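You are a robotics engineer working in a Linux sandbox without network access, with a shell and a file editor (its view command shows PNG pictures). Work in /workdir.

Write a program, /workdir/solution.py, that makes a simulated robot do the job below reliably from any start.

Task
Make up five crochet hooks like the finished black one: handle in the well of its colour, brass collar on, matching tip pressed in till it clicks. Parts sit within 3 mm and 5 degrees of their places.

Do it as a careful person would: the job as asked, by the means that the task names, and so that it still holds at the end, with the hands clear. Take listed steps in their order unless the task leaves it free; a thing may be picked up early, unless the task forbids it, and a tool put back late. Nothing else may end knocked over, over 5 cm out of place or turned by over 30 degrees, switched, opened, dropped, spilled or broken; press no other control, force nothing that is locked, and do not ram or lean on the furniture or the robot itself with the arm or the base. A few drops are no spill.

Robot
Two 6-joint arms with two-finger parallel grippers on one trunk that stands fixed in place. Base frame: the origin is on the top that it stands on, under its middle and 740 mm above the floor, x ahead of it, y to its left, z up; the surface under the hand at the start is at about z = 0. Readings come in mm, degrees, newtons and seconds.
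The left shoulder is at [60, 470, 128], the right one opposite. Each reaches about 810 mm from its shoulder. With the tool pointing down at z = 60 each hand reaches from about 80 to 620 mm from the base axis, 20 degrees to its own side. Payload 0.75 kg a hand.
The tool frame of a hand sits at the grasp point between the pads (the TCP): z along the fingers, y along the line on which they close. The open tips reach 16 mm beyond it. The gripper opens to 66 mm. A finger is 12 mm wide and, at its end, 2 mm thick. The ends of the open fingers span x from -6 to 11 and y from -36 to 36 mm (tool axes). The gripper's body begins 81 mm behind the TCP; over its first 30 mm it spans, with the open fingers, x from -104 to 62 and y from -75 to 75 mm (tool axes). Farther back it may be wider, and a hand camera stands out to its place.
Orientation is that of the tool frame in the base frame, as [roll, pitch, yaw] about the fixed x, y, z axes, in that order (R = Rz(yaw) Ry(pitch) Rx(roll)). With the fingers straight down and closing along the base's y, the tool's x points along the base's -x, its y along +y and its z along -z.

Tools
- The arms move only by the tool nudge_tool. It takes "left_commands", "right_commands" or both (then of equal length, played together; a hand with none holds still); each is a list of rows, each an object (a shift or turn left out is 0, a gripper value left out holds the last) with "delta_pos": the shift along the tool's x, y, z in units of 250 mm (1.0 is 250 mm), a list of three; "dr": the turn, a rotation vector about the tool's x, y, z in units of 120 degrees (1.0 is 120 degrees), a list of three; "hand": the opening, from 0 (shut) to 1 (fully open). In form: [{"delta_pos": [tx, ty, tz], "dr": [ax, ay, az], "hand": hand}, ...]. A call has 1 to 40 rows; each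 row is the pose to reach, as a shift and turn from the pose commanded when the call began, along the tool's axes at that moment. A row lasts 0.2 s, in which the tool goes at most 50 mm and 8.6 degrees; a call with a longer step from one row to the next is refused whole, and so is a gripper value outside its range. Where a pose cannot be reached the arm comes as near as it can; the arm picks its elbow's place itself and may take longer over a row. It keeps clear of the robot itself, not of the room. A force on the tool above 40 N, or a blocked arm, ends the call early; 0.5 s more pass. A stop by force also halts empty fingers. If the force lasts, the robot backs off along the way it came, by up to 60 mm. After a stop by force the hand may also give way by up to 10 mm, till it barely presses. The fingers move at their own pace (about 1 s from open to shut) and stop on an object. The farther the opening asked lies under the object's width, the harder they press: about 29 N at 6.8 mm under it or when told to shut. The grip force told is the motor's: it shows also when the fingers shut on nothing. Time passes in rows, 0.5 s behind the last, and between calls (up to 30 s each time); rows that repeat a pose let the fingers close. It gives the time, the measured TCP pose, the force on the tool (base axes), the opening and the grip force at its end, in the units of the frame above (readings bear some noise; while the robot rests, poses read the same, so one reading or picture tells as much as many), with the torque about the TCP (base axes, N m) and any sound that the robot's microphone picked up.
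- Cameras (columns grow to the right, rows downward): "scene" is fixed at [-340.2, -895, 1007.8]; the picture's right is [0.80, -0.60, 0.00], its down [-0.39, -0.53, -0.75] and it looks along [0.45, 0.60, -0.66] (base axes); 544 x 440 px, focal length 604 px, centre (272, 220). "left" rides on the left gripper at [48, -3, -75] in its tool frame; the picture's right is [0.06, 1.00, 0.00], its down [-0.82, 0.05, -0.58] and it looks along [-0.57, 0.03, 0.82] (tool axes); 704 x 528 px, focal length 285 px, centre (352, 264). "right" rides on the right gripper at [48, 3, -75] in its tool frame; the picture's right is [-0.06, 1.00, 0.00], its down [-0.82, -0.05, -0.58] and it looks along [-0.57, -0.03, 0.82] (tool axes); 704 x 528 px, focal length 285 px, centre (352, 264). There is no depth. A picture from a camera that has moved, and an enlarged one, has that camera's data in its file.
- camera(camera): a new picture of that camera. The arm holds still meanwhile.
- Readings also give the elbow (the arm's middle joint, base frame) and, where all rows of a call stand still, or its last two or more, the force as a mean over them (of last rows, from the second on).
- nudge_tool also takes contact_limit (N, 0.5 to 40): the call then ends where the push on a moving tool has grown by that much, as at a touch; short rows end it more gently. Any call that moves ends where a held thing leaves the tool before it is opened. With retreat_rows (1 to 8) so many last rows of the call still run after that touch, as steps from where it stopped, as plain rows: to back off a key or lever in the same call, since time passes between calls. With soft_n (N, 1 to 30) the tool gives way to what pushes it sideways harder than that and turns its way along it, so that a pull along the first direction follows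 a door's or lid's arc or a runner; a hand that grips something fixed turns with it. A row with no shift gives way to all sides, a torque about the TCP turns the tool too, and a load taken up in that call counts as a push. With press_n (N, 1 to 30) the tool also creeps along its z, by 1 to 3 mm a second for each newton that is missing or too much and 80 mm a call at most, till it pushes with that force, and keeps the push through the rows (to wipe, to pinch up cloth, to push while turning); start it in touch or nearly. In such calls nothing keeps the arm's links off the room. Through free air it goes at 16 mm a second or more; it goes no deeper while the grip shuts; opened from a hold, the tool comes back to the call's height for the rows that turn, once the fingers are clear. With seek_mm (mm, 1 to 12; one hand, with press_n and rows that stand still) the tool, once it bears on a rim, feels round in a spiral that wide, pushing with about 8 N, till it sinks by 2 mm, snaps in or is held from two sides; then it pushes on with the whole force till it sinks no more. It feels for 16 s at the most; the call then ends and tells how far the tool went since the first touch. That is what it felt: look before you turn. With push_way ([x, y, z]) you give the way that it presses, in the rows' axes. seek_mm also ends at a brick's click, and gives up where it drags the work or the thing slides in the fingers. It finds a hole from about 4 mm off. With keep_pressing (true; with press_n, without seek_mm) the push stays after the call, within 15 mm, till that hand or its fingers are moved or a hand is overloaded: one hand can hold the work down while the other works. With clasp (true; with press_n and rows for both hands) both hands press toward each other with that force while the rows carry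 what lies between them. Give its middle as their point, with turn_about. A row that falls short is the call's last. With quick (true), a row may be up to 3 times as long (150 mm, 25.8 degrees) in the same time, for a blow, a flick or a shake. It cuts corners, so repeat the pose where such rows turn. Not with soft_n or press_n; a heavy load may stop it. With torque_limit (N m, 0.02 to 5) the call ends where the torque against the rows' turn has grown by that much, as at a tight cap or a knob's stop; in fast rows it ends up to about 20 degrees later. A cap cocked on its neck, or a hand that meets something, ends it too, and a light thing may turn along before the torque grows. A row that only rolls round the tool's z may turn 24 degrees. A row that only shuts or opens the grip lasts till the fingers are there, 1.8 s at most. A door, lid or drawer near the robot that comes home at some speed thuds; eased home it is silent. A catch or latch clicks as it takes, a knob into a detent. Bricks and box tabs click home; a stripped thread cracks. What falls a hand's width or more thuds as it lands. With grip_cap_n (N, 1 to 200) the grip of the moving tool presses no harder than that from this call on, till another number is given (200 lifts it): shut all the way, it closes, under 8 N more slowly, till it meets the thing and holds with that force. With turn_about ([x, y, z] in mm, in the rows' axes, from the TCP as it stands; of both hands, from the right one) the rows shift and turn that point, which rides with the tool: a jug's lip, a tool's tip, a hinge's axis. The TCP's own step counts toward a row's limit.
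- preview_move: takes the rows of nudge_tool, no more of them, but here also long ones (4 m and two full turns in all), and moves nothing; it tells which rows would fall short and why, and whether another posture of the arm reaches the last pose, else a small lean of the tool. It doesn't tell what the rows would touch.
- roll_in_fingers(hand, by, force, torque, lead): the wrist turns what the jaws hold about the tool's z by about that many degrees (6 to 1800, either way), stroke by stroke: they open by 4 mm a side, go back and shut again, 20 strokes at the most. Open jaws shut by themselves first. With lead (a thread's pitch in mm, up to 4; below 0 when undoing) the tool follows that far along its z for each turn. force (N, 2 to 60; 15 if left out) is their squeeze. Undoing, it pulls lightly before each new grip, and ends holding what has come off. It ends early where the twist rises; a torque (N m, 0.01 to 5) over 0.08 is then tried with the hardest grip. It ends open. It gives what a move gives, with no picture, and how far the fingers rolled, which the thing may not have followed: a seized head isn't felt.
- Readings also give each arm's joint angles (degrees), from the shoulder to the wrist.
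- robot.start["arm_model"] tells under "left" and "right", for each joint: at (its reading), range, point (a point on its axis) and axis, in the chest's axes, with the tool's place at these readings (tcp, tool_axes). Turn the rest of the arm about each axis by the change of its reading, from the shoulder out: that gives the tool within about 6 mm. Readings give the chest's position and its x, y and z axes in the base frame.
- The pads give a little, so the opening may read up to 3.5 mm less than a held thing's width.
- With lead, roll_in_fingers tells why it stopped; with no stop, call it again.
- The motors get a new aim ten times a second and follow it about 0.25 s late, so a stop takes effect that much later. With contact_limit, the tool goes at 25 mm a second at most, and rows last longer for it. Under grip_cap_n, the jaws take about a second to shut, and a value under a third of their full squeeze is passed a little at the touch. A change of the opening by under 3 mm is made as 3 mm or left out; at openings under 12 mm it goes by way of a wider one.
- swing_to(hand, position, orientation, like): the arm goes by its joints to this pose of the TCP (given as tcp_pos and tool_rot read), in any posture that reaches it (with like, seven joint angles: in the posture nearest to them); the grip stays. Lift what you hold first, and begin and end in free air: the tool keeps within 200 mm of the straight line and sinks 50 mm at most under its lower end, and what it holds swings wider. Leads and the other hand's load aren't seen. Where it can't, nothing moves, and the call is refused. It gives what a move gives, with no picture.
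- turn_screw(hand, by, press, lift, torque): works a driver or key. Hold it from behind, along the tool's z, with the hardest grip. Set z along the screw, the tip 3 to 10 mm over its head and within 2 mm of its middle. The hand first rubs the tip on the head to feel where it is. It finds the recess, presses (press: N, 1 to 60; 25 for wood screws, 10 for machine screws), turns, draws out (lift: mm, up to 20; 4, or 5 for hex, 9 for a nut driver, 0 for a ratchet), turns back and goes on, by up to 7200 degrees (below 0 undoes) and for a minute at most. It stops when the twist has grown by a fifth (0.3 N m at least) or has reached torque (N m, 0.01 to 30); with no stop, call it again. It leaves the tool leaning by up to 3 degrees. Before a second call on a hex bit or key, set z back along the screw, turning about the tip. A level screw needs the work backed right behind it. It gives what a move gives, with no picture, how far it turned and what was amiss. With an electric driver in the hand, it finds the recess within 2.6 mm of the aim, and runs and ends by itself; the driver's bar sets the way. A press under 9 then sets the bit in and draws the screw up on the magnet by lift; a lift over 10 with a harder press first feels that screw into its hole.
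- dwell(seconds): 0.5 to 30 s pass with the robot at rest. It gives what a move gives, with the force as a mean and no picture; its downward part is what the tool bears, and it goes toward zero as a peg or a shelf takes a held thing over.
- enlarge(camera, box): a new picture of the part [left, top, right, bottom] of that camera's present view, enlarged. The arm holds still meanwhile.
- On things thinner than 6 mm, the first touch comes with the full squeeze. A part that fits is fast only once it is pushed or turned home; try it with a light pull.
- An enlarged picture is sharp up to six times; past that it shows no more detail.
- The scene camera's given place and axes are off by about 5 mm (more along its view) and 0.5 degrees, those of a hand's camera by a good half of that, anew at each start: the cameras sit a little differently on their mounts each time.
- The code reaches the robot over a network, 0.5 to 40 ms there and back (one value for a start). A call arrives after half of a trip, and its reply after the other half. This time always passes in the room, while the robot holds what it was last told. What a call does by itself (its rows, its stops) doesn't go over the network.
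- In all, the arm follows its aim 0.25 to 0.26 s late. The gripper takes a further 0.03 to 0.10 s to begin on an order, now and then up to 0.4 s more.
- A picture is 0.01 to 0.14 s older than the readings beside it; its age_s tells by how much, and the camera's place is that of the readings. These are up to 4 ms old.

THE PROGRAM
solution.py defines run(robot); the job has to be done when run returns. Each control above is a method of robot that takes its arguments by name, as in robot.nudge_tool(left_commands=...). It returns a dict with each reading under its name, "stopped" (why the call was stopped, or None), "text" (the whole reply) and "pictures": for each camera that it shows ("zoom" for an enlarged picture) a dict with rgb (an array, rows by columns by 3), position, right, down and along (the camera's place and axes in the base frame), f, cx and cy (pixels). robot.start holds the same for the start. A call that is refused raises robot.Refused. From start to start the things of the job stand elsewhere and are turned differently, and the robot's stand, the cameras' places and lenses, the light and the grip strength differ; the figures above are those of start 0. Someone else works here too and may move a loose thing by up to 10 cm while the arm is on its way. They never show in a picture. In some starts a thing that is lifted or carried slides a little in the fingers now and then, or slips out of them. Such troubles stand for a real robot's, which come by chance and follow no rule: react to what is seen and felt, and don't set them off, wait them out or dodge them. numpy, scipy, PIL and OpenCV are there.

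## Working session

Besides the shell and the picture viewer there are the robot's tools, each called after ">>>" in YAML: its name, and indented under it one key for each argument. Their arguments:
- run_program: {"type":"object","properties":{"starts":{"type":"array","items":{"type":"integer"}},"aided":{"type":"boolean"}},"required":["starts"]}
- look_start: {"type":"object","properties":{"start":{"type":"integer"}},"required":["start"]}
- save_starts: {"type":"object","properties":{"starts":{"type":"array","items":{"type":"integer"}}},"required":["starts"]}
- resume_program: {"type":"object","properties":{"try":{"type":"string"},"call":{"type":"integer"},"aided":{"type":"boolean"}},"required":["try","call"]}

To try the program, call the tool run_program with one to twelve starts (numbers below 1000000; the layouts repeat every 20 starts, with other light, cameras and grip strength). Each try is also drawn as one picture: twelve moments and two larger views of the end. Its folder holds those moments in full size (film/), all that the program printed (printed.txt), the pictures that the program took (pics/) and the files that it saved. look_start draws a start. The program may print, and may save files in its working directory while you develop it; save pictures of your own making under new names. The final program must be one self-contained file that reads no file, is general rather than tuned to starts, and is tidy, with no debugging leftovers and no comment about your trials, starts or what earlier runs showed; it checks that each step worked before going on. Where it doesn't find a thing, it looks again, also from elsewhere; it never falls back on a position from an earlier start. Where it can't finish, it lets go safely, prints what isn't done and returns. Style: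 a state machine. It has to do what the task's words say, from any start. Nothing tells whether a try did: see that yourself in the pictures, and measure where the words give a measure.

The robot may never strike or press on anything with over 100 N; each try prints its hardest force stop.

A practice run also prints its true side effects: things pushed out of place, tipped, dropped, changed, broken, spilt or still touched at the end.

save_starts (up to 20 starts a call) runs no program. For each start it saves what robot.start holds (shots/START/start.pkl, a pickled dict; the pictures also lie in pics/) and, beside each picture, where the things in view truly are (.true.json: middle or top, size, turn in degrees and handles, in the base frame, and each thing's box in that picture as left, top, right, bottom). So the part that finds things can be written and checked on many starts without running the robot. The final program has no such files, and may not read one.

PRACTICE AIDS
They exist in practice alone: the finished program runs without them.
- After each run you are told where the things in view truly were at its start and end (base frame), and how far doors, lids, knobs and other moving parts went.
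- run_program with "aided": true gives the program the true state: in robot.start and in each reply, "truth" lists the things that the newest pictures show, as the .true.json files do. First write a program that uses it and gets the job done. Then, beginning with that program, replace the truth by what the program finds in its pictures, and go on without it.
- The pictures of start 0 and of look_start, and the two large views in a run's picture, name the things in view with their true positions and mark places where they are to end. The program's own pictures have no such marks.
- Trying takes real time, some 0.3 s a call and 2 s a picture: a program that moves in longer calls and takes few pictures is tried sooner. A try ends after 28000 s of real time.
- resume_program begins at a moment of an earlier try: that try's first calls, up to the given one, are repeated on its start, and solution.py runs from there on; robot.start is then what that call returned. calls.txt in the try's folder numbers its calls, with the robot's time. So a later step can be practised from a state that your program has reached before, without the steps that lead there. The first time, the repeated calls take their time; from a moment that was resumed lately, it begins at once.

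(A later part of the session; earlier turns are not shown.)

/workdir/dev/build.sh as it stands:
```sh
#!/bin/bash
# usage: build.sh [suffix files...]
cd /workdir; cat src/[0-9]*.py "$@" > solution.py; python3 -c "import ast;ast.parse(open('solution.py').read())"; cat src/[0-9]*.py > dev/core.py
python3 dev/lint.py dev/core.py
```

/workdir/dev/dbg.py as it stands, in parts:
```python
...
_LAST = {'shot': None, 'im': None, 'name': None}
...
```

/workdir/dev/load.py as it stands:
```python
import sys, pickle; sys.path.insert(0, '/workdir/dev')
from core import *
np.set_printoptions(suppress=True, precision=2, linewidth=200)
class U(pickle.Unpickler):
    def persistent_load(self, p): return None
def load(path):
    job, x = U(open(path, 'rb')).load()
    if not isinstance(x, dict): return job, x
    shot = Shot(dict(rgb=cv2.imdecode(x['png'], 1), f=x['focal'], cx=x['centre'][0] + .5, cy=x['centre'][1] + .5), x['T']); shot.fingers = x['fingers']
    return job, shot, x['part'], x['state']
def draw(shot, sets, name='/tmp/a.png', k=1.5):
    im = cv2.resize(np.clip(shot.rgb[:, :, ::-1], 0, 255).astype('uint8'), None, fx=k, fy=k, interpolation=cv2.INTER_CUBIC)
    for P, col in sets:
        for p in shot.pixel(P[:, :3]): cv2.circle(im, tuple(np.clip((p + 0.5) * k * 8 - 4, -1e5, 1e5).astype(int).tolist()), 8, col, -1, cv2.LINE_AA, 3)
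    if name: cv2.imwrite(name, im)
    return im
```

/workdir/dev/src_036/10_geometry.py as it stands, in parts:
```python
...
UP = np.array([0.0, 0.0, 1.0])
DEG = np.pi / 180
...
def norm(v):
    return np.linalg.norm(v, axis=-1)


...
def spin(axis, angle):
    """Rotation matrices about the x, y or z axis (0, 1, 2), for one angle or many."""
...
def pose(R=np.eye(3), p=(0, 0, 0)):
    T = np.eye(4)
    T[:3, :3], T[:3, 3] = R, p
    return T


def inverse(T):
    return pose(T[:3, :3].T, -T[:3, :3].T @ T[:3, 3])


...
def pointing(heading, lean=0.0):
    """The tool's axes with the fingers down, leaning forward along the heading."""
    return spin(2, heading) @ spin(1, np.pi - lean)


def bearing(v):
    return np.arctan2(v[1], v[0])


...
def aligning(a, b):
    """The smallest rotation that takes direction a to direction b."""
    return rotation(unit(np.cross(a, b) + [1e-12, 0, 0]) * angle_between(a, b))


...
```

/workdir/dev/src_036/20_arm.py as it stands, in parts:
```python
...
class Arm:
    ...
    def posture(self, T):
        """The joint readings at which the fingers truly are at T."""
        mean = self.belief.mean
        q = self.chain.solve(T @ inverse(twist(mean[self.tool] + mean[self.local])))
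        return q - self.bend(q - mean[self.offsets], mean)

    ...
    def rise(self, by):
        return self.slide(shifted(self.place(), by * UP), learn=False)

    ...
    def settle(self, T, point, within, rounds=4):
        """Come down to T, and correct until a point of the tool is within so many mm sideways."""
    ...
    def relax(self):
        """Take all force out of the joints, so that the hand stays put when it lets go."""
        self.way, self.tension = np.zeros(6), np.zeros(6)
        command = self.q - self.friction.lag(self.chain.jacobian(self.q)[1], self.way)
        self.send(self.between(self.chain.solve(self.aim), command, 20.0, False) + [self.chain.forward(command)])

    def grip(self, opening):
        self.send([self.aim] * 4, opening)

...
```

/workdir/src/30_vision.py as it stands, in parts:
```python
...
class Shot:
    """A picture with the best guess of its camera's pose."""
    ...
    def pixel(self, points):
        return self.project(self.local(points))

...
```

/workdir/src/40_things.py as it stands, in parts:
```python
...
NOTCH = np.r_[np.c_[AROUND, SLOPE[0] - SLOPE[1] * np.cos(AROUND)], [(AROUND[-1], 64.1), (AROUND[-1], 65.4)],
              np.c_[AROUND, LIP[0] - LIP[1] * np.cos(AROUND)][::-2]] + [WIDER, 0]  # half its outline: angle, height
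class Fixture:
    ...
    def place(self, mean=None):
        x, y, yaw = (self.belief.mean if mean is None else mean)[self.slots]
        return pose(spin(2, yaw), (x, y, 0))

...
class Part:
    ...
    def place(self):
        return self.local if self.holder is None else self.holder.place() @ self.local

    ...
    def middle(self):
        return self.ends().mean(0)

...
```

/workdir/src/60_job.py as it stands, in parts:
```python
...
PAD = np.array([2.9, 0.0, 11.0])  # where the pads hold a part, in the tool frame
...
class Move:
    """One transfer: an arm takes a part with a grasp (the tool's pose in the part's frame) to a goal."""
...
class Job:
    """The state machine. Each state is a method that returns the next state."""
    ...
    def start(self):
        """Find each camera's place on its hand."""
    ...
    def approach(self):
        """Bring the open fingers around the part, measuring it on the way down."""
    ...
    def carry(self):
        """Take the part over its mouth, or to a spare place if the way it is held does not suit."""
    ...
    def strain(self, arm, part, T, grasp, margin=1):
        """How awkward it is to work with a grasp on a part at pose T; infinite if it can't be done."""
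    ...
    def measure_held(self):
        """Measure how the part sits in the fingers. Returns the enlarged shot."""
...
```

View /tmp/a.png

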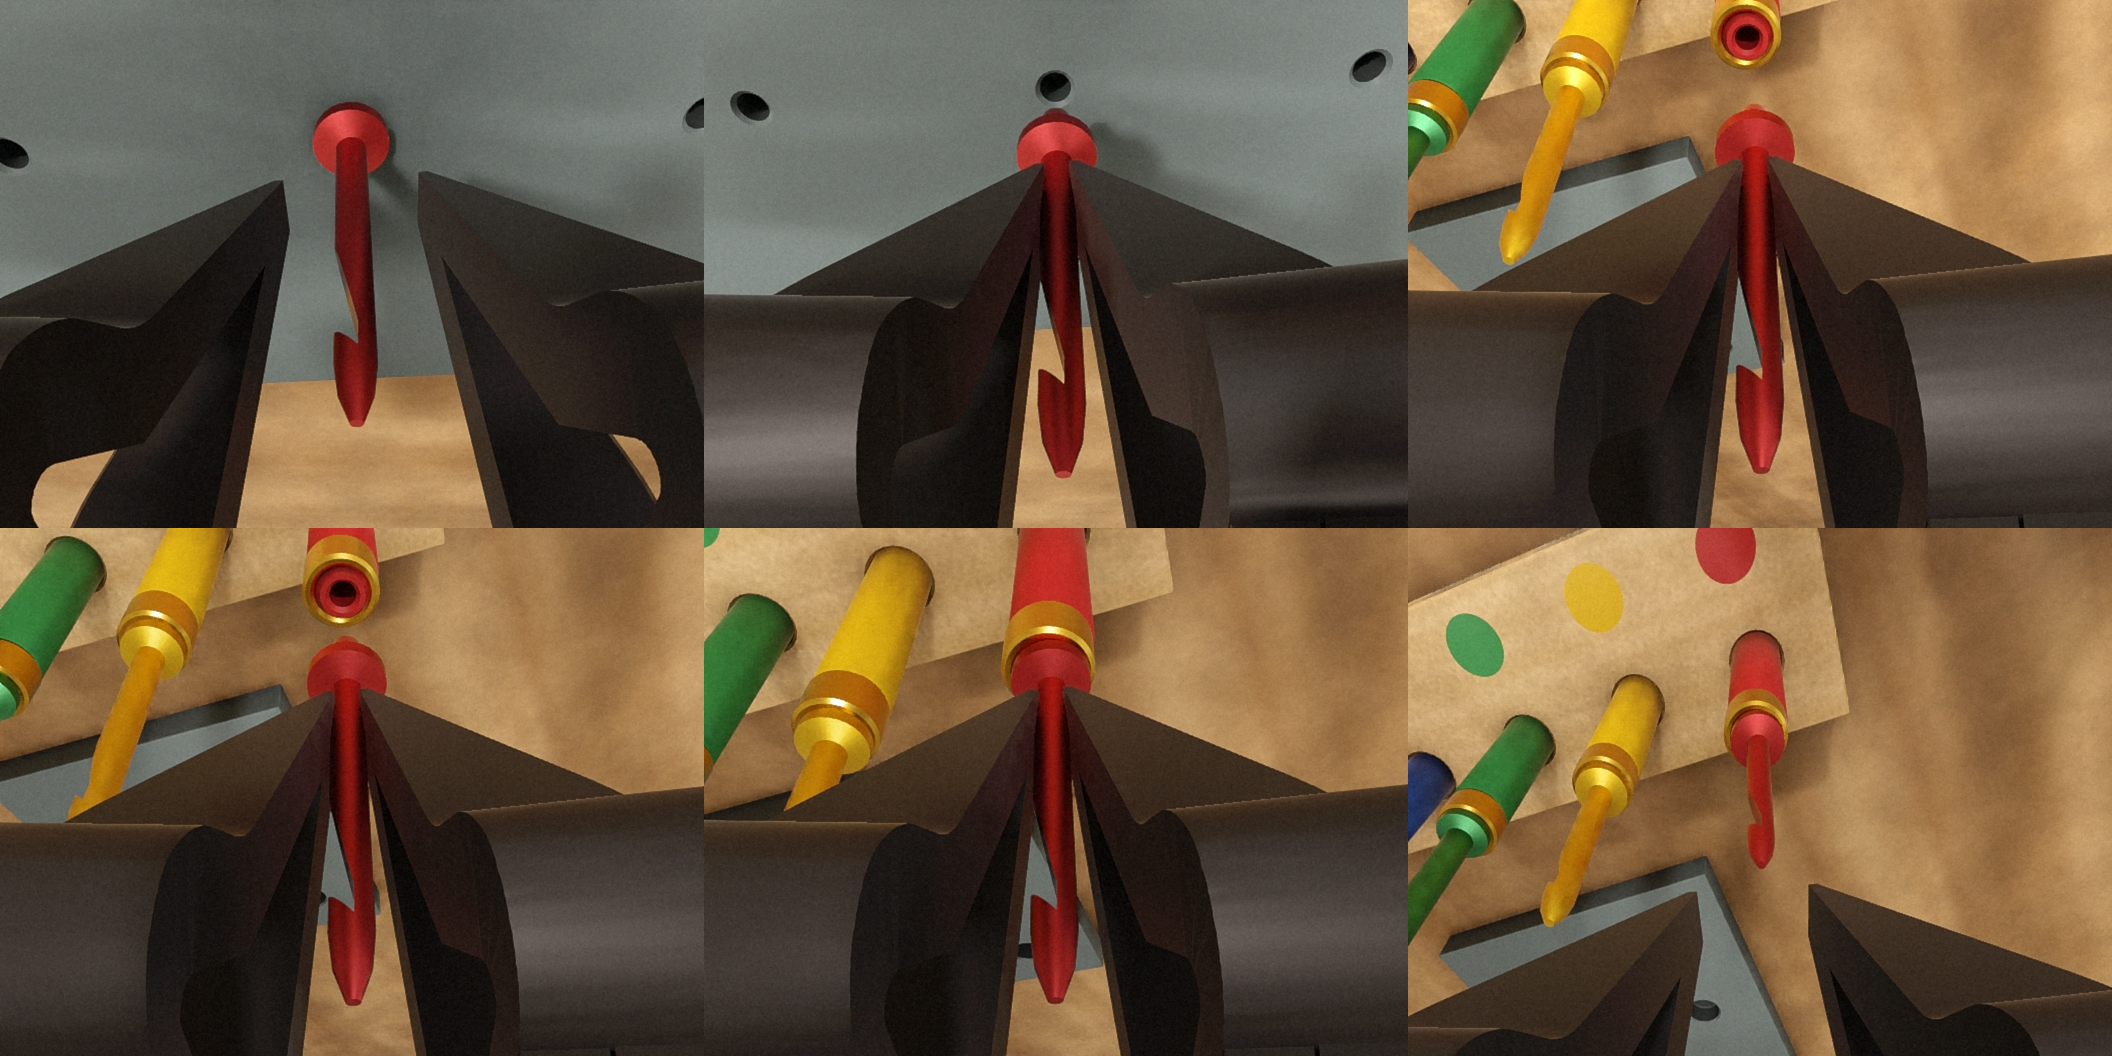

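```bash
cd /workdir; cp solution.py dev/final_037.py; cp -r src dev/src_037; cat dev/dbg.py; cat dev/y2.py; cat dev/only.py; dev/build.sh dev/dbg.py
```

```text
# ---- dev hooks
import pickle, time, os
np.set_printoptions(suppress=True, precision=2, linewidth=200)
_LOG = open('log.txt', 'w')
_N = [0]
_LAST = {'shot': None, 'im': None, 'name': None}
def L(*a):
    print(*[round(float(x), 2) if isinstance(x, (float, np.floating)) else x for x in a], file=_LOG, flush=True)
def _flush():
    if _LAST.pop('dirty', None): cv2.imwrite(_LAST['name'], _LAST['im'])
def _canvas(shot):
    if _LAST['shot'] is not shot:
        _flush()
        _N[0] += 1
        _LAST.update(shot=shot, name='v%04d.jpg' % shot.call, im=cv2.resize(np.clip(shot.rgb[:, :, ::-1], 0, 255).astype('uint8'), None, fx=1.5, fy=1.5, interpolation=cv2.INTER_CUBIC))
    return _LAST['im']
def _dots(shot, P, col):
    im = _canvas(shot)
    for p in shot.pixel(P): cv2.circle(im, tuple(np.clip((p + 0.5) * 1.5 * 8 - 4, -1e5, 1e5).astype(int).tolist()), 8, col, -1, cv2.LINE_AA, 3)
def _note(self, kind, *a):
    if kind == 'fit':
        shot, part, edges, offset, good, change = a
        _dots(shot, edges[good, :3], (0, 255, 0)); _dots(shot, edges[~good, :3], (0, 0, 255))
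        _LAST['dirty'] = True
        L('   fit', _LAST['name'], part, 'share', good.mean(), len(good), 'bias', np.median(offset), change[:3], change[3:] / DEG)
    else:
        L('  ', kind, *a)
World.note = _note
_send = Arm.send
def _dsend(self, aims, opening=None, **o):
    r = _send(self, aims, opening, **o); rep = self.reply
    L('    mv', self.side[0], 't', rep['time'], 'n', len(aims), 'at', self.place()[:3, 3], 'lag', (self.q - self.chain.solve(self.aim)) / DEG, 'F', np.array(rep[self.side + '_wrist_force']), 'w', self.opening, rep[self.side + '_grasp_force'], o or '', rep['stopped'] or '', [l for l in rep['text'].split('\n') if 'sound' in l or 'click' in l or 'heard' in l] or '')
    if o or not r: L('    TEXT', rep['text'][:400].replace('\n', ' | '), [k for k in rep if not k.startswith(('left_', 'right_', 'chest'))])
    return r
Arm.send = _dsend
import sys, types
_core = sys.modules['core'] = types.ModuleType('core')
for _k, _c in list(globals().items()):
    if isinstance(_c, type) and _c.__module__ == __name__: _c.__module__ = 'core'; setattr(_core, _k, _c)
class _P(pickle.Pickler):
    def persistent_id(self, o): return 'robot' if o is _JOB[0].robot else None
_JOB = []; _CALLS = [0]; _ONLY = None
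def _dump(name, extra=None):
    job = _JOB[0]; saved = [a.reply for a in job.world.arms]
    for a in job.world.arms: a.reply = {k: v for k, v in a.reply.items() if k != 'pictures'}
    def plain(o):
        return o
    with open(name, 'wb') as f: _P(f).dump((job, extra))
    for a, r in zip(job.world.arms, saved): a.reply = r
class _Counted:
    def __init__(self, robot): self._r = robot; self.start = robot.start; self.Refused = robot.Refused
    def __getattr__(self, name):
        f = getattr(self._r, name)
        def call(*a, **k):
            _CALLS[0] += 1; r = f(*a, **k)
            if r.get('truth'): _TRUTH.append((_CALLS[0], r['truth']))
            if r.get('pictures'):
                _LAST['pic'] = _CALLS[0]; _LAST['arg'] = k
                _LAST['raw'] = {kk: v for kk, v in list(r['pictures'].values())[0].items() if kk != 'rgb'}
            return r
        return call
_TRUTH = []
_shot_init = Shot.__init__
def _dshot(self, picture, *a, **k):
    _shot_init(self, picture, *a, **k); self.call = _CALLS[0]
Shot.__init__ = _dshot
_fit = World.fit
def _dfit(self, shot, part, T, *a, **k):
    if _LAST.get('dumped') is not shot:
        _LAST['dumped'] = shot
        _dump('s%04d.pkl' % shot.call, dict(T=shot.T, focal=shot.focal, centre=shot.centre, fingers=shot.fingers, png=cv2.imencode('.png', shot.rgb.astype('uint8'))[1], part=part, state=_LAST.get('state')))
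    return _fit(self, shot, part, T, *a, **k)
World.fit = _dfit
_look = World.look
def _dlook(self, arm):
    shot = _look(self, arm); _LAST['dumped'] = shot
    _dump('s%04d.pkl' % shot.call, dict(T=shot.T, focal=shot.focal, centre=shot.centre, fingers=shot.fingers, png=cv2.imencode('.png', shot.rgb.astype('uint8'))[1], part=None, state=_LAST.get('state')))
    return shot
World.look = _dlook
_note0 = World.note
def _note1(self, kind, *a):
    if kind == 'STATE':
        _LAST['state'] = a[0]; a = a + ('call', _CALLS[0])
        if a[0] in ('choose', 'carry', 'insert', 'recover'): _dump('j%04d.pkl' % _CALLS[0], a[0])
    _note0(self, kind, *a)
World.note = _note1
def _run(robot):
    job = Job(_Counted(robot)); _JOB.append(job)
    if _ONLY: job.hooks = {c: {} for c in _ONLY}
    job.run()
def run(robot):
    try: _run(robot)
    finally: _flush(); pickle.dump(_TRUTH, open('truth.pkl', 'wb'))
from load import *
import sys,re,glob,os
w=lambda x:(x+180)%360-180
for d in sorted(sum([glob.glob('/workdir/runs/%s_start*'%r) for r in sys.argv[1:]],[])):
    tr=dict(pickle.load(open(d+'/truth.pkl','rb')))
    log=open(d+'/log.txt').read(); row=[]
    sy=[x['yaw'] for x in tr[1] if x['name']=='hook stand'] or [x['yaw'] for c in tr for x in tr[c] if x['name']=='hook stand']
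    for seg in log.split('STATE face')[1:]:
        seg=seg[:seg.index('\n',seg.index('STATE choose'))+1]
        c=int(re.findall(r'fit v(\d+).jpg \w+ tip[^\n]*\n\s+notch',seg)[-1]); b=int(re.search(r'STATE choose.*call (\d+)',seg)[1])
        job=load(d+'/s%04d.pkl'%c)[0]; p=job.move.part
        def yaw(k):
            t=[x['yaw'] for x in tr[k] if x['name']=='hook tip' and norm(np.array(x['centre'][:2])-p.middle()[:2])<15]
            return w(t[0]-sy[0]) if t else 99
        eye=float(re.findall(r'notch.* (\S+)\n',seg)[-1])
        row.append('%s e%.0f m%s true%+.0f end%+.0f'%(p.colour[0],eye,'/'.join(re.findall(r'facing (\S+)',seg)),yaw(c),yaw(b)))
    print(d[-4:],' | '.join(row))
_ONLY = ('red', 'purple')
```

>>> run_program:
  starts: [3000]
  aided: true

```text
start 3000: the program ran to its end; ended at 815 s after 610 calls; force stops 0; side effects: none; picture: runs/038_start3000/film.png
truly, at the start (base frame, mm): hook stand middle [258.0, -5.0, 20.0], turned -11.0 degrees; hook handle middle [363.0, 209.0, 57.0], turned -99.0 degrees; brass collar middle [261.0, -327.0, 25.0], turned -82.0 degrees; hook handle middle [279.0, 254.0, 57.0], turned -99.0 degrees; brass collar middle [267.0, -374.0, 25.0], turned -82.0 degrees; hook handle middle [260.0, 135.0, 57.0], turned -99.0 degrees; brass collar middle [274.0, -422.0, 25.0], turned -82.0 degrees; hook handle middle [353.0, 150.0, 57.0], turned -99.0 degrees; brass collar middle [281.0, -469.0, 25.0], turned -82.0 degrees; hook handle middle [270.0, 194.0, 57.0], turned -99.0 degrees; brass collar middle [288.0, -517.0, 25.0], turned -82.0 degrees; hook tip middle [339.0, -413.0, 46.0], turned -82.0 degrees; hook tip middle [398.0, -440.0, 46.0], turned -82.0 degrees; hook tip middle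 [348.0, -482.0, 46.0], turned -82.0 degrees; hook tip middle [329.0, -344.0, 46.0], turned -82.0 degrees; hook tip middle [388.0, -370.0, 46.0], turned -82.0 degrees
truly, at the end (base frame, mm): hook stand middle [258.0, -5.0, 20.0], turned -11.0 degrees; hook handle middle [142.0, 30.0, 62.0], turned -166.0 degrees; brass collar middle [236.0, 12.0, 107.0], turned -37.0 degrees; hook handle middle [189.0, 21.0, 62.0], turned -159.0 degrees; brass collar middle [189.0, 20.0, 107.0], turned -25.0 degrees; hook handle middle [237.0, 11.0, 62.0], turned -98.0 degrees; hook handle middle [283.0, 2.0, 62.0], turned -127.0 degrees; brass collar middle [330.0, -7.0, 107.0], turned -52.0 degrees; hook handle middle [330.0, -7.0, 62.0], turned -111.0 degrees; brass collar middle [143.0, 30.0, 107.0], turned 12.0 degrees; hook tip middle [142.0, 31.0, 140.0], turned -22.0 degrees; hook tip middle [190.0, 22.0, 140.0], turned -12.0 degrees; hook tip middle [237.0, 11.0, 140.0], turned -10.0 degrees; hook tip middle [283.0, 2.0, 140.0], turned -9.0 degrees; hook tip middle [330.0, -7.0, 140.0], turned -10.0 degrees; hook tip board middle [323.0, -416.0, 10.0], turned -82.0 degrees
```

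```bash
cd /workdir/dev; python3 y2.py 038; cat load.py; grep -n "red tip" ../runs/038_start3000/log.txt | tail -42 | cut -c1-200; tail -30 ../runs/038_start3000/log.txt | cut -c1-220
```

```text
3000 p e-123 m0.04 true+1 end+1 | b e-123 m1.68 true+2 end+2 | g e-123 m1.63 true+1 end+1 | y e-127 m2.78/3.19/-2.33 true-4 end-1 | r e-105 m0.74 true-11 end-11
import sys, pickle; sys.path.insert(0, '/workdir/dev')
from core import *
np.set_printoptions(suppress=True, precision=2, linewidth=200)
class U(pickle.Unpickler):
    def persistent_load(self, p): return None
def load(path):
    job, x = U(open(path, 'rb')).load()
    if not isinstance(x, dict): return job, x
    shot = Shot(dict(rgb=cv2.imdecode(x['png'], 1), f=x['focal'], cx=x['centre'][0] + .5, cy=x['centre'][1] + .5), x['T']); shot.fingers = x['fingers']
    return job, shot, x['part'], x['state']
def draw(shot, sets, name='/tmp/a.png', k=1.5):
    im = cv2.resize(np.clip(shot.rgb[:, :, ::-1], 0, 255).astype('uint8'), None, fx=k, fy=k, interpolation=cv2.INTER_CUBIC)
    for P, col in sets:
        for p in shot.pixel(P[:, :3]): cv2.circle(im, tuple(np.clip((p + 0.5) * k * 8 - 4, -1e5, 1e5).astype(int).tolist()), 8, col, -1, cv2.LINE_AA, 3)
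    if name: cv2.imwrite(name, im)
    return im
31:   fit v0010.jpg red tip share 1.0 46 bias -0.33 [ 1.84 -0.19 -0.13] [ 0.31 -0.87  0.  ]
32:   found red tip [ 341.17 -417.39   46.  ] [-0.02 -0.01  1.  ] [1.55]
1101:   plan right red tip red 1.91 [ 0.    0.21 -0.98]
1102:   STATE approach ('right', 'red tip') call 559
1106:   fit v0563.jpg red tip share 0.98 50 bias -0.09 [-0.39 -0.51 -0.06] [ 0.14 -0.27  0.  ]
1109:   fit v0566.jpg red tip share 0.98 52 bias -0.05 [ 0.01  0.01 -0.07] [ 0.13 -0.24  0.  ]
1112:   fit v0569.jpg red tip share 1.0 50 bias 0.04 [-0.04 -0.    0.04] [ 0.1  -0.38 -0.  ]
1114:   STATE take ('right', 'red tip') call 570
1118:   fit v0574.jpg red tip share 1.0 39 bias 0.03 [ 0.04 -0.07 -0.08] [ 0.12  0.22 -0.03]
1119:   notch red tip 13.5 15.81 11.62 -92.63
1120:   fit v0574.jpg red tip share 0.98 46 bias 0.03 [-0.03 -0.08 -0.32] [ 0.   -0.   -1.58]
1121:   held red tip [ 3.28 -0.07 10.58] [-0.21  0.   -0.98]
1122:   STATE carry ('right', 'red tip') call 574
1125:   STATE line_up ('right', 'red tip') call 576
1127:   fit v0578.jpg red tip share 0.98 41 bias 0.03 [-0.1   0.01  0.19] [-0.02  0.17  0.  ]
1128:   notch red tip -3.0 17.09 8.44 -104.55
1129:   fit v0578.jpg red tip share 1.0 46 bias 0.08 [-0.03 -0.17 -0.26] [ 0.   -0.    2.84]
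1130:   held red tip [ 3.18 -0.06 10.77] [-0.21  0.   -0.98]
1134:   fit v0581.jpg red tip share 0.95 41 bias 0.0 [-0.01  0.   -0.  ] [-0.01 -0.02  0.  ]
1135:   notch red tip -3.0 16.58 7.93 -104.4
1136:   fit v0581.jpg red tip share 0.98 46 bias 0.03 [-0.03 -0.14 -0.28] [0.   0.   3.14]
1137:   held red tip [ 3.17 -0.06 10.77] [-0.21  0.   -0.98]
1142:   STATE enter ('right', 'red tip') call 584
1156:   STATE insert ('right', 'red tip') call 593
1165:   STATE press ('right', 'red tip') call 597
1172:   STATE face ('right', 'red tip') call 600
1175:   fit v0603.jpg red tip share 1.0 28 bias 0.0 [ 0.35  0.06 -0.55] [-0.22 -0.79  0.05]
1176:   notch red tip -3.0 15.83 8.32 -104.83
1177:   fit v0603.jpg red tip share 1.0 46 bias -0.04 [ 0.04  0.1  -0.32] [-0.   -0.    2.49]
1178:   held red tip [ 3.52  0.01 10.22] [-0.2  -0.   -0.98]
1180:   STATE release ('right', 'red tip') call 603
1184:   STATE check ('right', 'red tip') call 606
1187:   fit v0608.jpg red tip share 0.97 34 bias -0.22 [ 0.48  0.14 -0.1 ] [-0.79 -0.12 -0.  ]
1188:   STATE choose ('right', 'red tip') call 608
   left [0.13 2.29 5.4 ] 9 [0.08 1.  ]
    mv r t 795.3 n 4 at [143.1   31.81 146.01] lag [ 0.02 -0.63 -0.15 -0.01 -0.08  0.07] F [-1.  -9.6  6.8] w 4.6 32.9   
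   left [-0.22  0.13  4.37] 6 [0.16 1.63]
   STATE press ('right', 'red tip') call 597
    mv r t 796.4 n 3 at [143.2   31.91 146.01] lag [ 0.01 -0.62 -0.1   0.   -0.    0.06] F [-1.8 -8.9  6.4] w 4.6 32.8   
   pressed 8 [-0.12  0.23  4.36] [0.16 1.63] []
    mv r t 798.0 n 5 at [143.4   31.9  145.22] lag [-0.02 -0.96 -0.44  0.01 -0.17  0.01] F [-0.4 -1.6 14.1] w 4.6 33.3   
   pressed 12 [0.05 0.16 3.57] [0.2  1.72] []
    mv r t 799.1 n 3 at [143.49  31.48 141.35] lag [-0.02 -1.04 -0.51 -0.07 -0.36 -0.04] F [ 0.9  4.5 17. ] w 4.6 33.3   ['heard: snap']
   pressed 15 [ 0.15 -0.58 -0.28] [0.2  2.17] ['heard: snap']
   STATE face ('right', 'red tip') call 600
    mv r t 800.2 n 3 at [143.69  31.38 141.55] lag [-0.02  1.47  0.18  0.01  0.12  0.23] F [ 0.7  0.6 -1.6] w 4.6 33.1   
   fix right stand False False 0.95 1.1 [258.12  -5.29  -0.2 ]
   fit v0603.jpg red tip share 1.0 28 bias 0.0 [ 0.35  0.06 -0.55] [-0.22 -0.79  0.05]
   notch red tip -3.0 15.83 8.32 -104.83
   fit v0603.jpg red tip share 1.0 46 bias -0.04 [ 0.04  0.1  -0.32] [-0.   -0.    2.49]
   held red tip [ 3.52  0.01 10.22] [-0.2  -0.   -0.98]
   facing 0.74 [0.03 1.13]
   STATE release ('right', 'red tip') call 603
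    mv r t 801.4 n 2 at [143.9   31.69 141.47] lag [ 0.01  1.83 -0.4   0.03  0.48  0.16] F [1.2 7.3 1.4] w 4.6 33.2   
    mv r t 803.0 n 4 at [144.09  30.78 138.61] lag [ 0.05  1.76  0.26 -0.18 -0.05  0.28] F [ 1.7 15.5  3.5] w 19.4 0.0   
    mv r t 806.3 n 14 at [144.35  29.27 210.12] lag [-0.02 -0.09  1.45  0.02 -0.66  0.33] F [ -4.3 -20.7  -9.5] w 19.4 0.1   
   STATE check ('right', 'red tip') call 606
   fix right stand False False 0.88 0.62 [258.11  -5.37  -0.2 ]
   fix right handle board False False 1.0 1.68 [316.34 187.21   1.4 ]
   fit v0608.jpg red tip share 0.97 34 bias -0.22 [ 0.48  0.14 -0.1 ] [-0.79 -0.12 -0.  ]
   STATE choose ('right', 'red tip') call 608
   STATE finish None call 608
   travel right 794.81 [16.58 73.  ]
    mv r t 815.1 n 37 at [ 329.64 -517.75  267.12] lag [ 0.01  1.2   0.26 -0.09  0.28 -0.07] F [11.9 -1.6  7.2] w 19.4 0.1   
```

```bash
cd /workdir/dev; cat > /tmp/v.py <<'EOF'
from load import *
d='/workdir/runs/038_start3000/'
tr=dict(pickle.load(open(d+'truth.pkl','rb')))
ims=[]
for c in (569,574,603):
    job,shot,part,st=load(d+'s%04d.pkl'%c)
    T=part.place(); t=[x for x in tr[c] if x['name']=='hook tip' and norm(np.array(x['centre'][:2])-part.middle()[:2])<15]
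    print(c,st,bearing(T[:3,0])/DEG,[x['yaw'] for x in t], 'eye',carry(inverse(T),shot.eye))
    p=shot.pixel(carry(T,[58*UP]))[0]
    x0,y0=int(p[0]-45),int(p[1]-90)
    k=5
    for turn in (None,0,12 if c<600 else -11):
        sets=[]
        if turn is not None:
            S=T@pose(spin(2,turn*DEG)); r=part.width/2
            a,h=NOTCH.T
            for s,col in ((1,(0,255,0)),(-1,(255,255,0))):
                sets.append((carry(S,np.c_[r*np.cos(s*a),r*np.sin(s*a),h]),col))
        sh=Shot(dict(rgb=255*(shot.rgb/255)**0.6,f=shot.focal,cx=shot.centre[0]+.5,cy=shot.centre[1]+.5),shot.T)
        im=draw(sh,sets,None,k)
        ims.append(im[y0*k:(y0+170)*k,x0*k:(x0+90)*k])
cv2.imwrite('/tmp/a.png',np.vstack([np.hstack(ims[3:6]),np.hstack(ims[6:9])]))
EOF
PYTHONPATH=. python3 /tmp/v.py
```

```text
Traceback (most recent call last):
  File "/tmp/v.py", line 1, in <module>
    from load import *
  File "/workdir/dev/load.py", line 2, in <module>
    from core import *
  File "/workdir/dev/core.py", line 9, in <module>
    import cv2
ModuleNotFoundError: No module named 'cv2'
```

View /tmp/a.png

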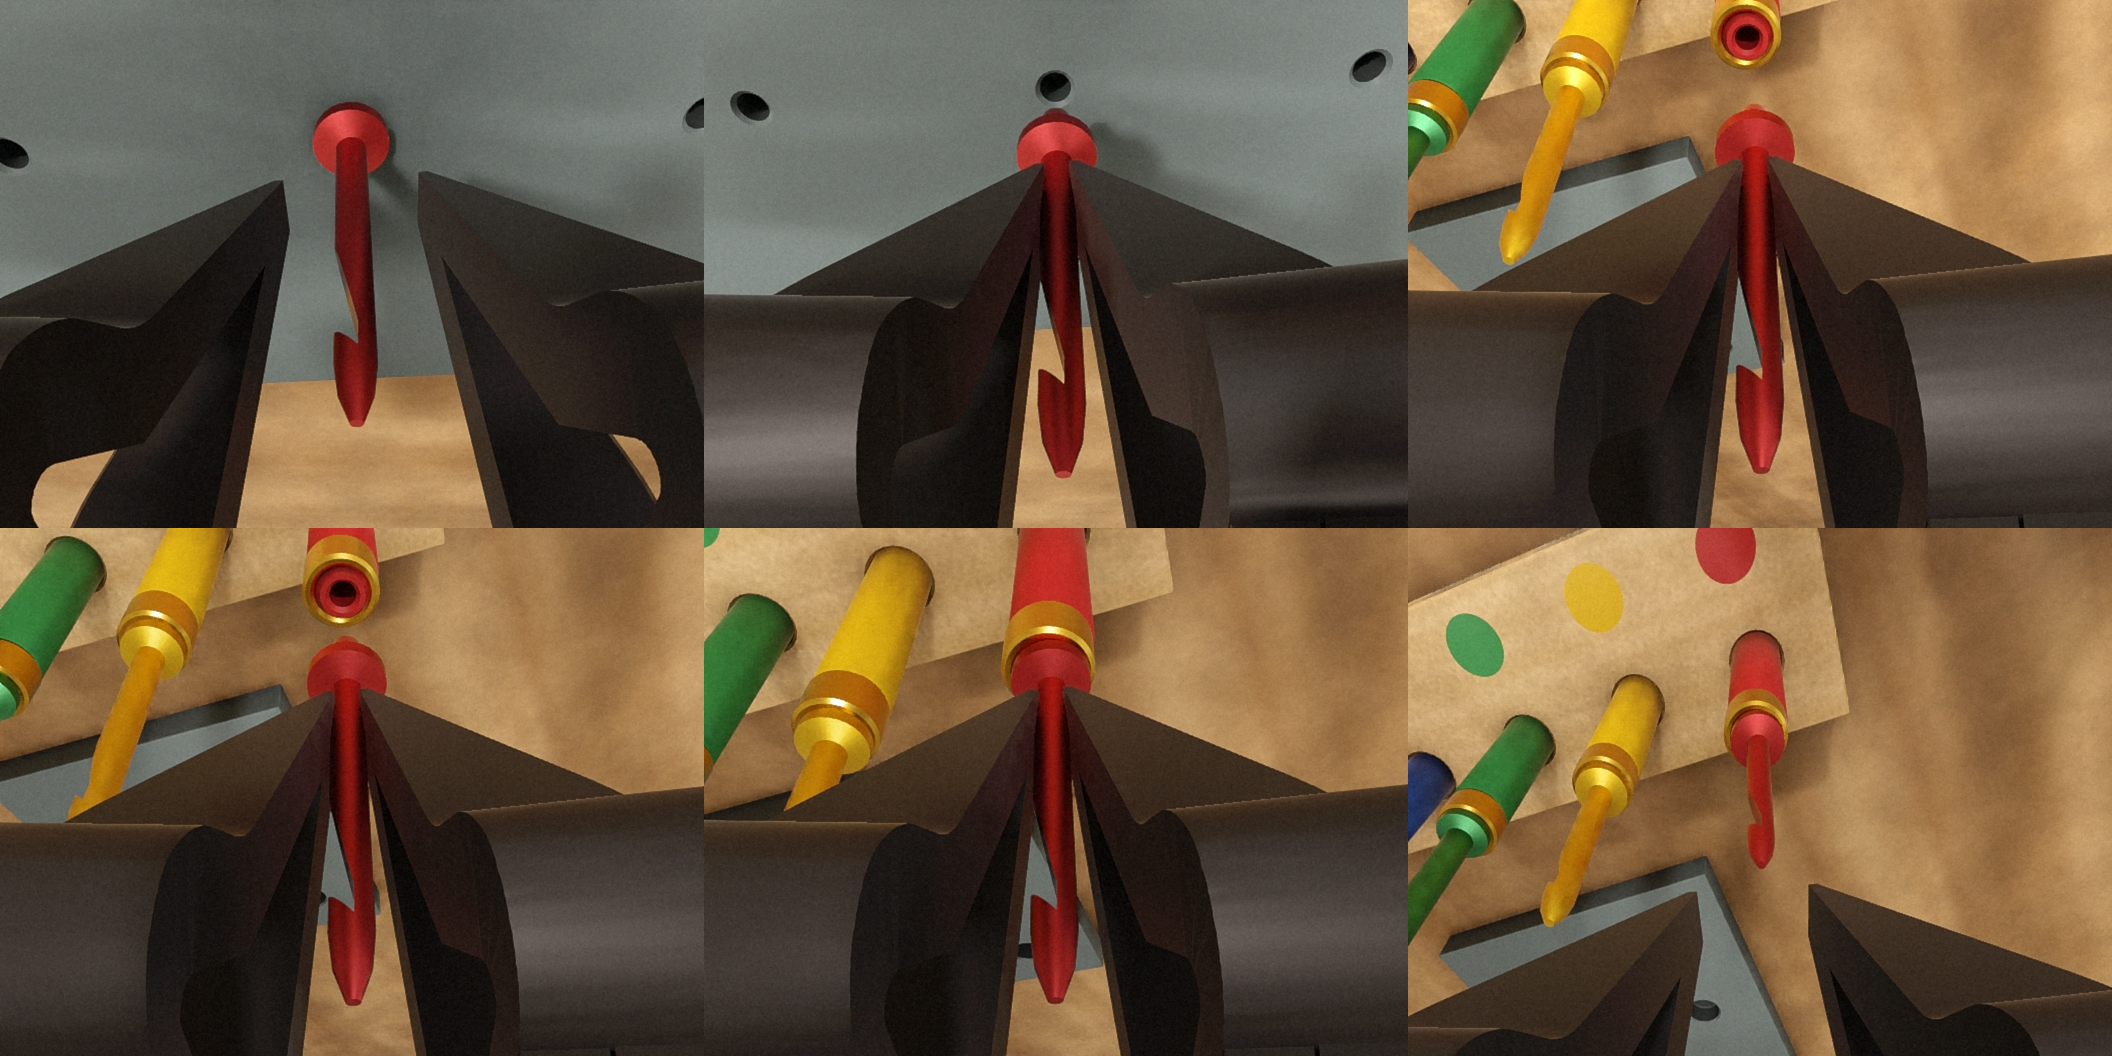

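```bash
cd /workdir/dev; cp /tmp/v.py y3.py; python3 y3.py
```

```text
569 approach -82.17764812036854 [-82.0] eye [ -3.31 -63.09 113.45]
574 take -82.38567790794274 [-82.0] eye [ -2.92 -61.29 106.16]
603 face -10.325494172556372 [-22.0] eye [-15.54 -59.96 105.86]
```

View /tmp/a.png

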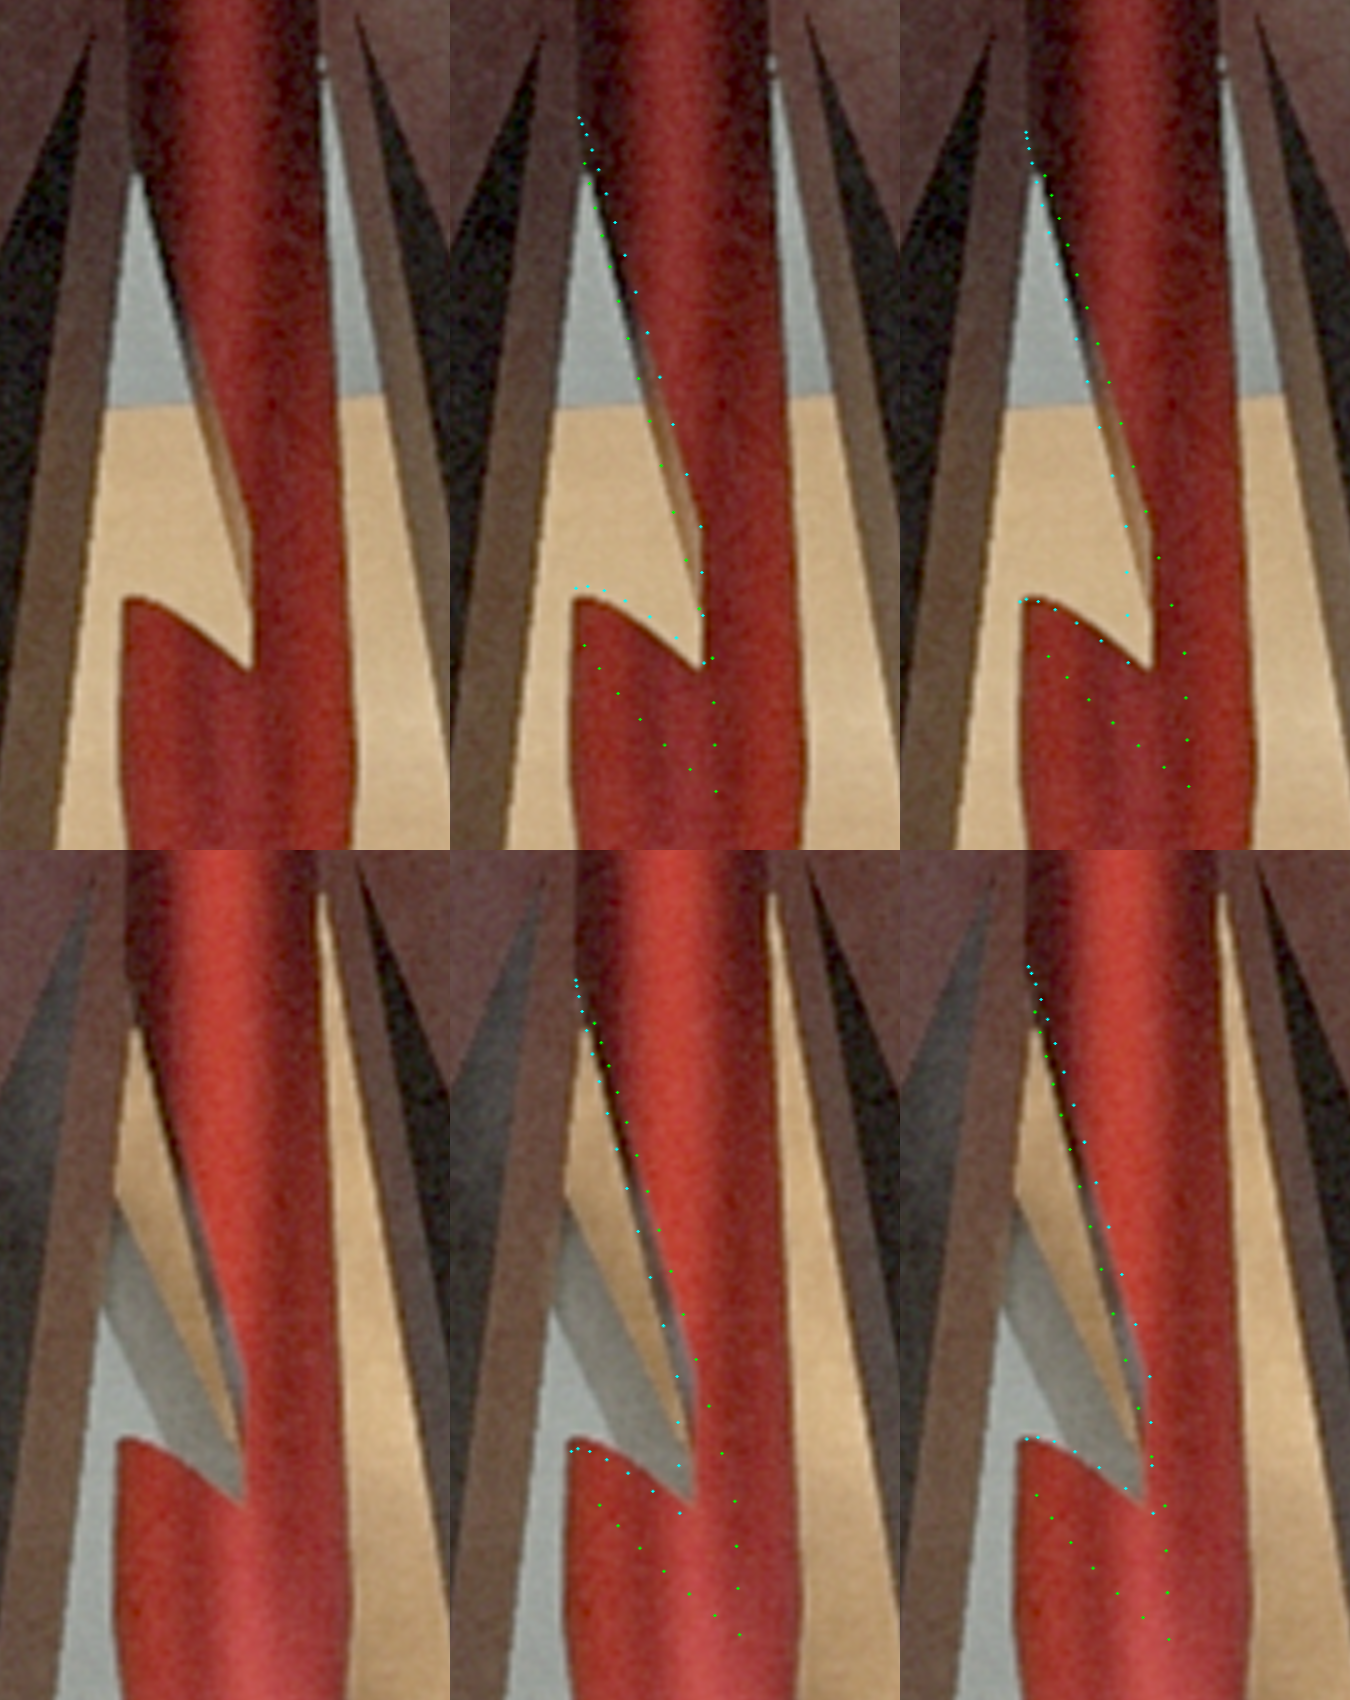

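```bash
cd /workdir/dev; cat y1.py; df -h /workdir | tail -1; du -sh ../runs/*; cat > coll.py <<'EOF'


def _collect(self):
    world, arm = self.world, self.world.right
    rng = np.random.default_rng(int(abs(self.robot.start['left_tcp_pos'][0]) * 10))
    for colour, part in world.tips.items():
        lean = rng.choice((0, 12, 22)); base = part.place(); last = None
        for t in np.arange(-180, 180, 5.0) + rng.uniform(0, 5):
            if not 60 < abs(t) < 115 and rng.random() < 0.7: continue
            R = pointing(t * DEG, lean * DEG); g = pose(R, part.hold * UP - R @ PAD)
            if self.strain(arm, part, part.place(), g) == np.inf: continue
            self.move = Move(arm, part, g, None, 0)
            try:
                q = arm.posture(part.place() @ g)
                if last is None or np.abs(q - last).max() > 30 * DEG:
                    if last is not None: arm.rise(75)
                    self.approach()
                else:
                    arm.settle(part.place() @ g, PAD, 1.0)
                last = q
                arm.grip(0)
                local = inverse(arm.place()) @ part.place(); keep = part.local
                R = aligning(local[:3, 2], local[:3, 2] * [1, 0, 1]) @ local[:3, :3]
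                part.holder, part.local = arm, pose(R, carry(local, part.hold * UP) * [1, 0, 1] - part.hold * R[:, 2])
                arm.held = part; _LAST['state'] = 'sample'
                self.measure_held(); _LAST['state'] = None
                arm.held = None; part.holder, part.local = world.tray, keep
                arm.relax(); arm.grip(self.move.opening)
            except Trouble as e:
                print(e); return None
        if last is not None: arm.rise(75)
    self.move = None
    return None
_choose = Job.choose
def _ch(self):
    if all(f.found for f in self.world.fixtures): return types.MethodType(_collect, self)
    return _choose(self)
Job.choose = _ch
EOF
cd ..; dev/build.sh dev/dbg.py dev/coll.py
```

```text
from load import *
import sys,re,glob,os
for d in sorted(sum([glob.glob('/workdir/runs/%s_start*'%r) for r in sys.argv[1:]],[])):
    tr=dict(pickle.load(open(d+'/truth.pkl','rb')))
    log=open(d+'/log.txt').read(); row=[]
    for seg in log.split('STATE approach')[1:]:
        if ' tip' not in seg[:40] or 'STATE press' not in seg: continue
        a=int(re.findall(r'STATE insert.*call (\d+)',seg)[-1]); b=int(re.search(r'STATE choose.*call (\d+)',seg)[1])
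        job,_=load(d+'/j%04d.pkl'%a); p=job.move.part; g=bearing(job.world.stand.place()[:3,0])/DEG
        w=lambda x:(x+180)%360-180
        e=w(bearing(p.place()[:3,0])/DEG-g)
        t=[x['yaw'] for x in tr[b] if x['name']=='hook tip' and norm(np.array(x['centre'][:2])-p.middle()[:2])<15]
        s=[x['yaw'] for x in tr[b] if x['name']=='hook stand']
        row.append('%s est%+.1f end%+.1f'%(p.colour[0],e,w(t[0]-g)) if t else '?')
    print(d[-4:],'stand est-true %.1f'%w(g-s[0]),' | '.join(row))
/dev/vda        252G  5.4G   76G   7% /
433M	../runs/035_start2011
364M	../runs/035_start2012
372M	../runs/035_start2013
396M	../runs/035_start2014
152M	../runs/036_start2015
145M	../runs/036_start2016
112M	../runs/037_start3000
122M	../runs/037_start3001
129M	../runs/037_start3002
123M	../runs/037_start3003
105M	../runs/037_start3005
311M	../runs/038_start3000
```

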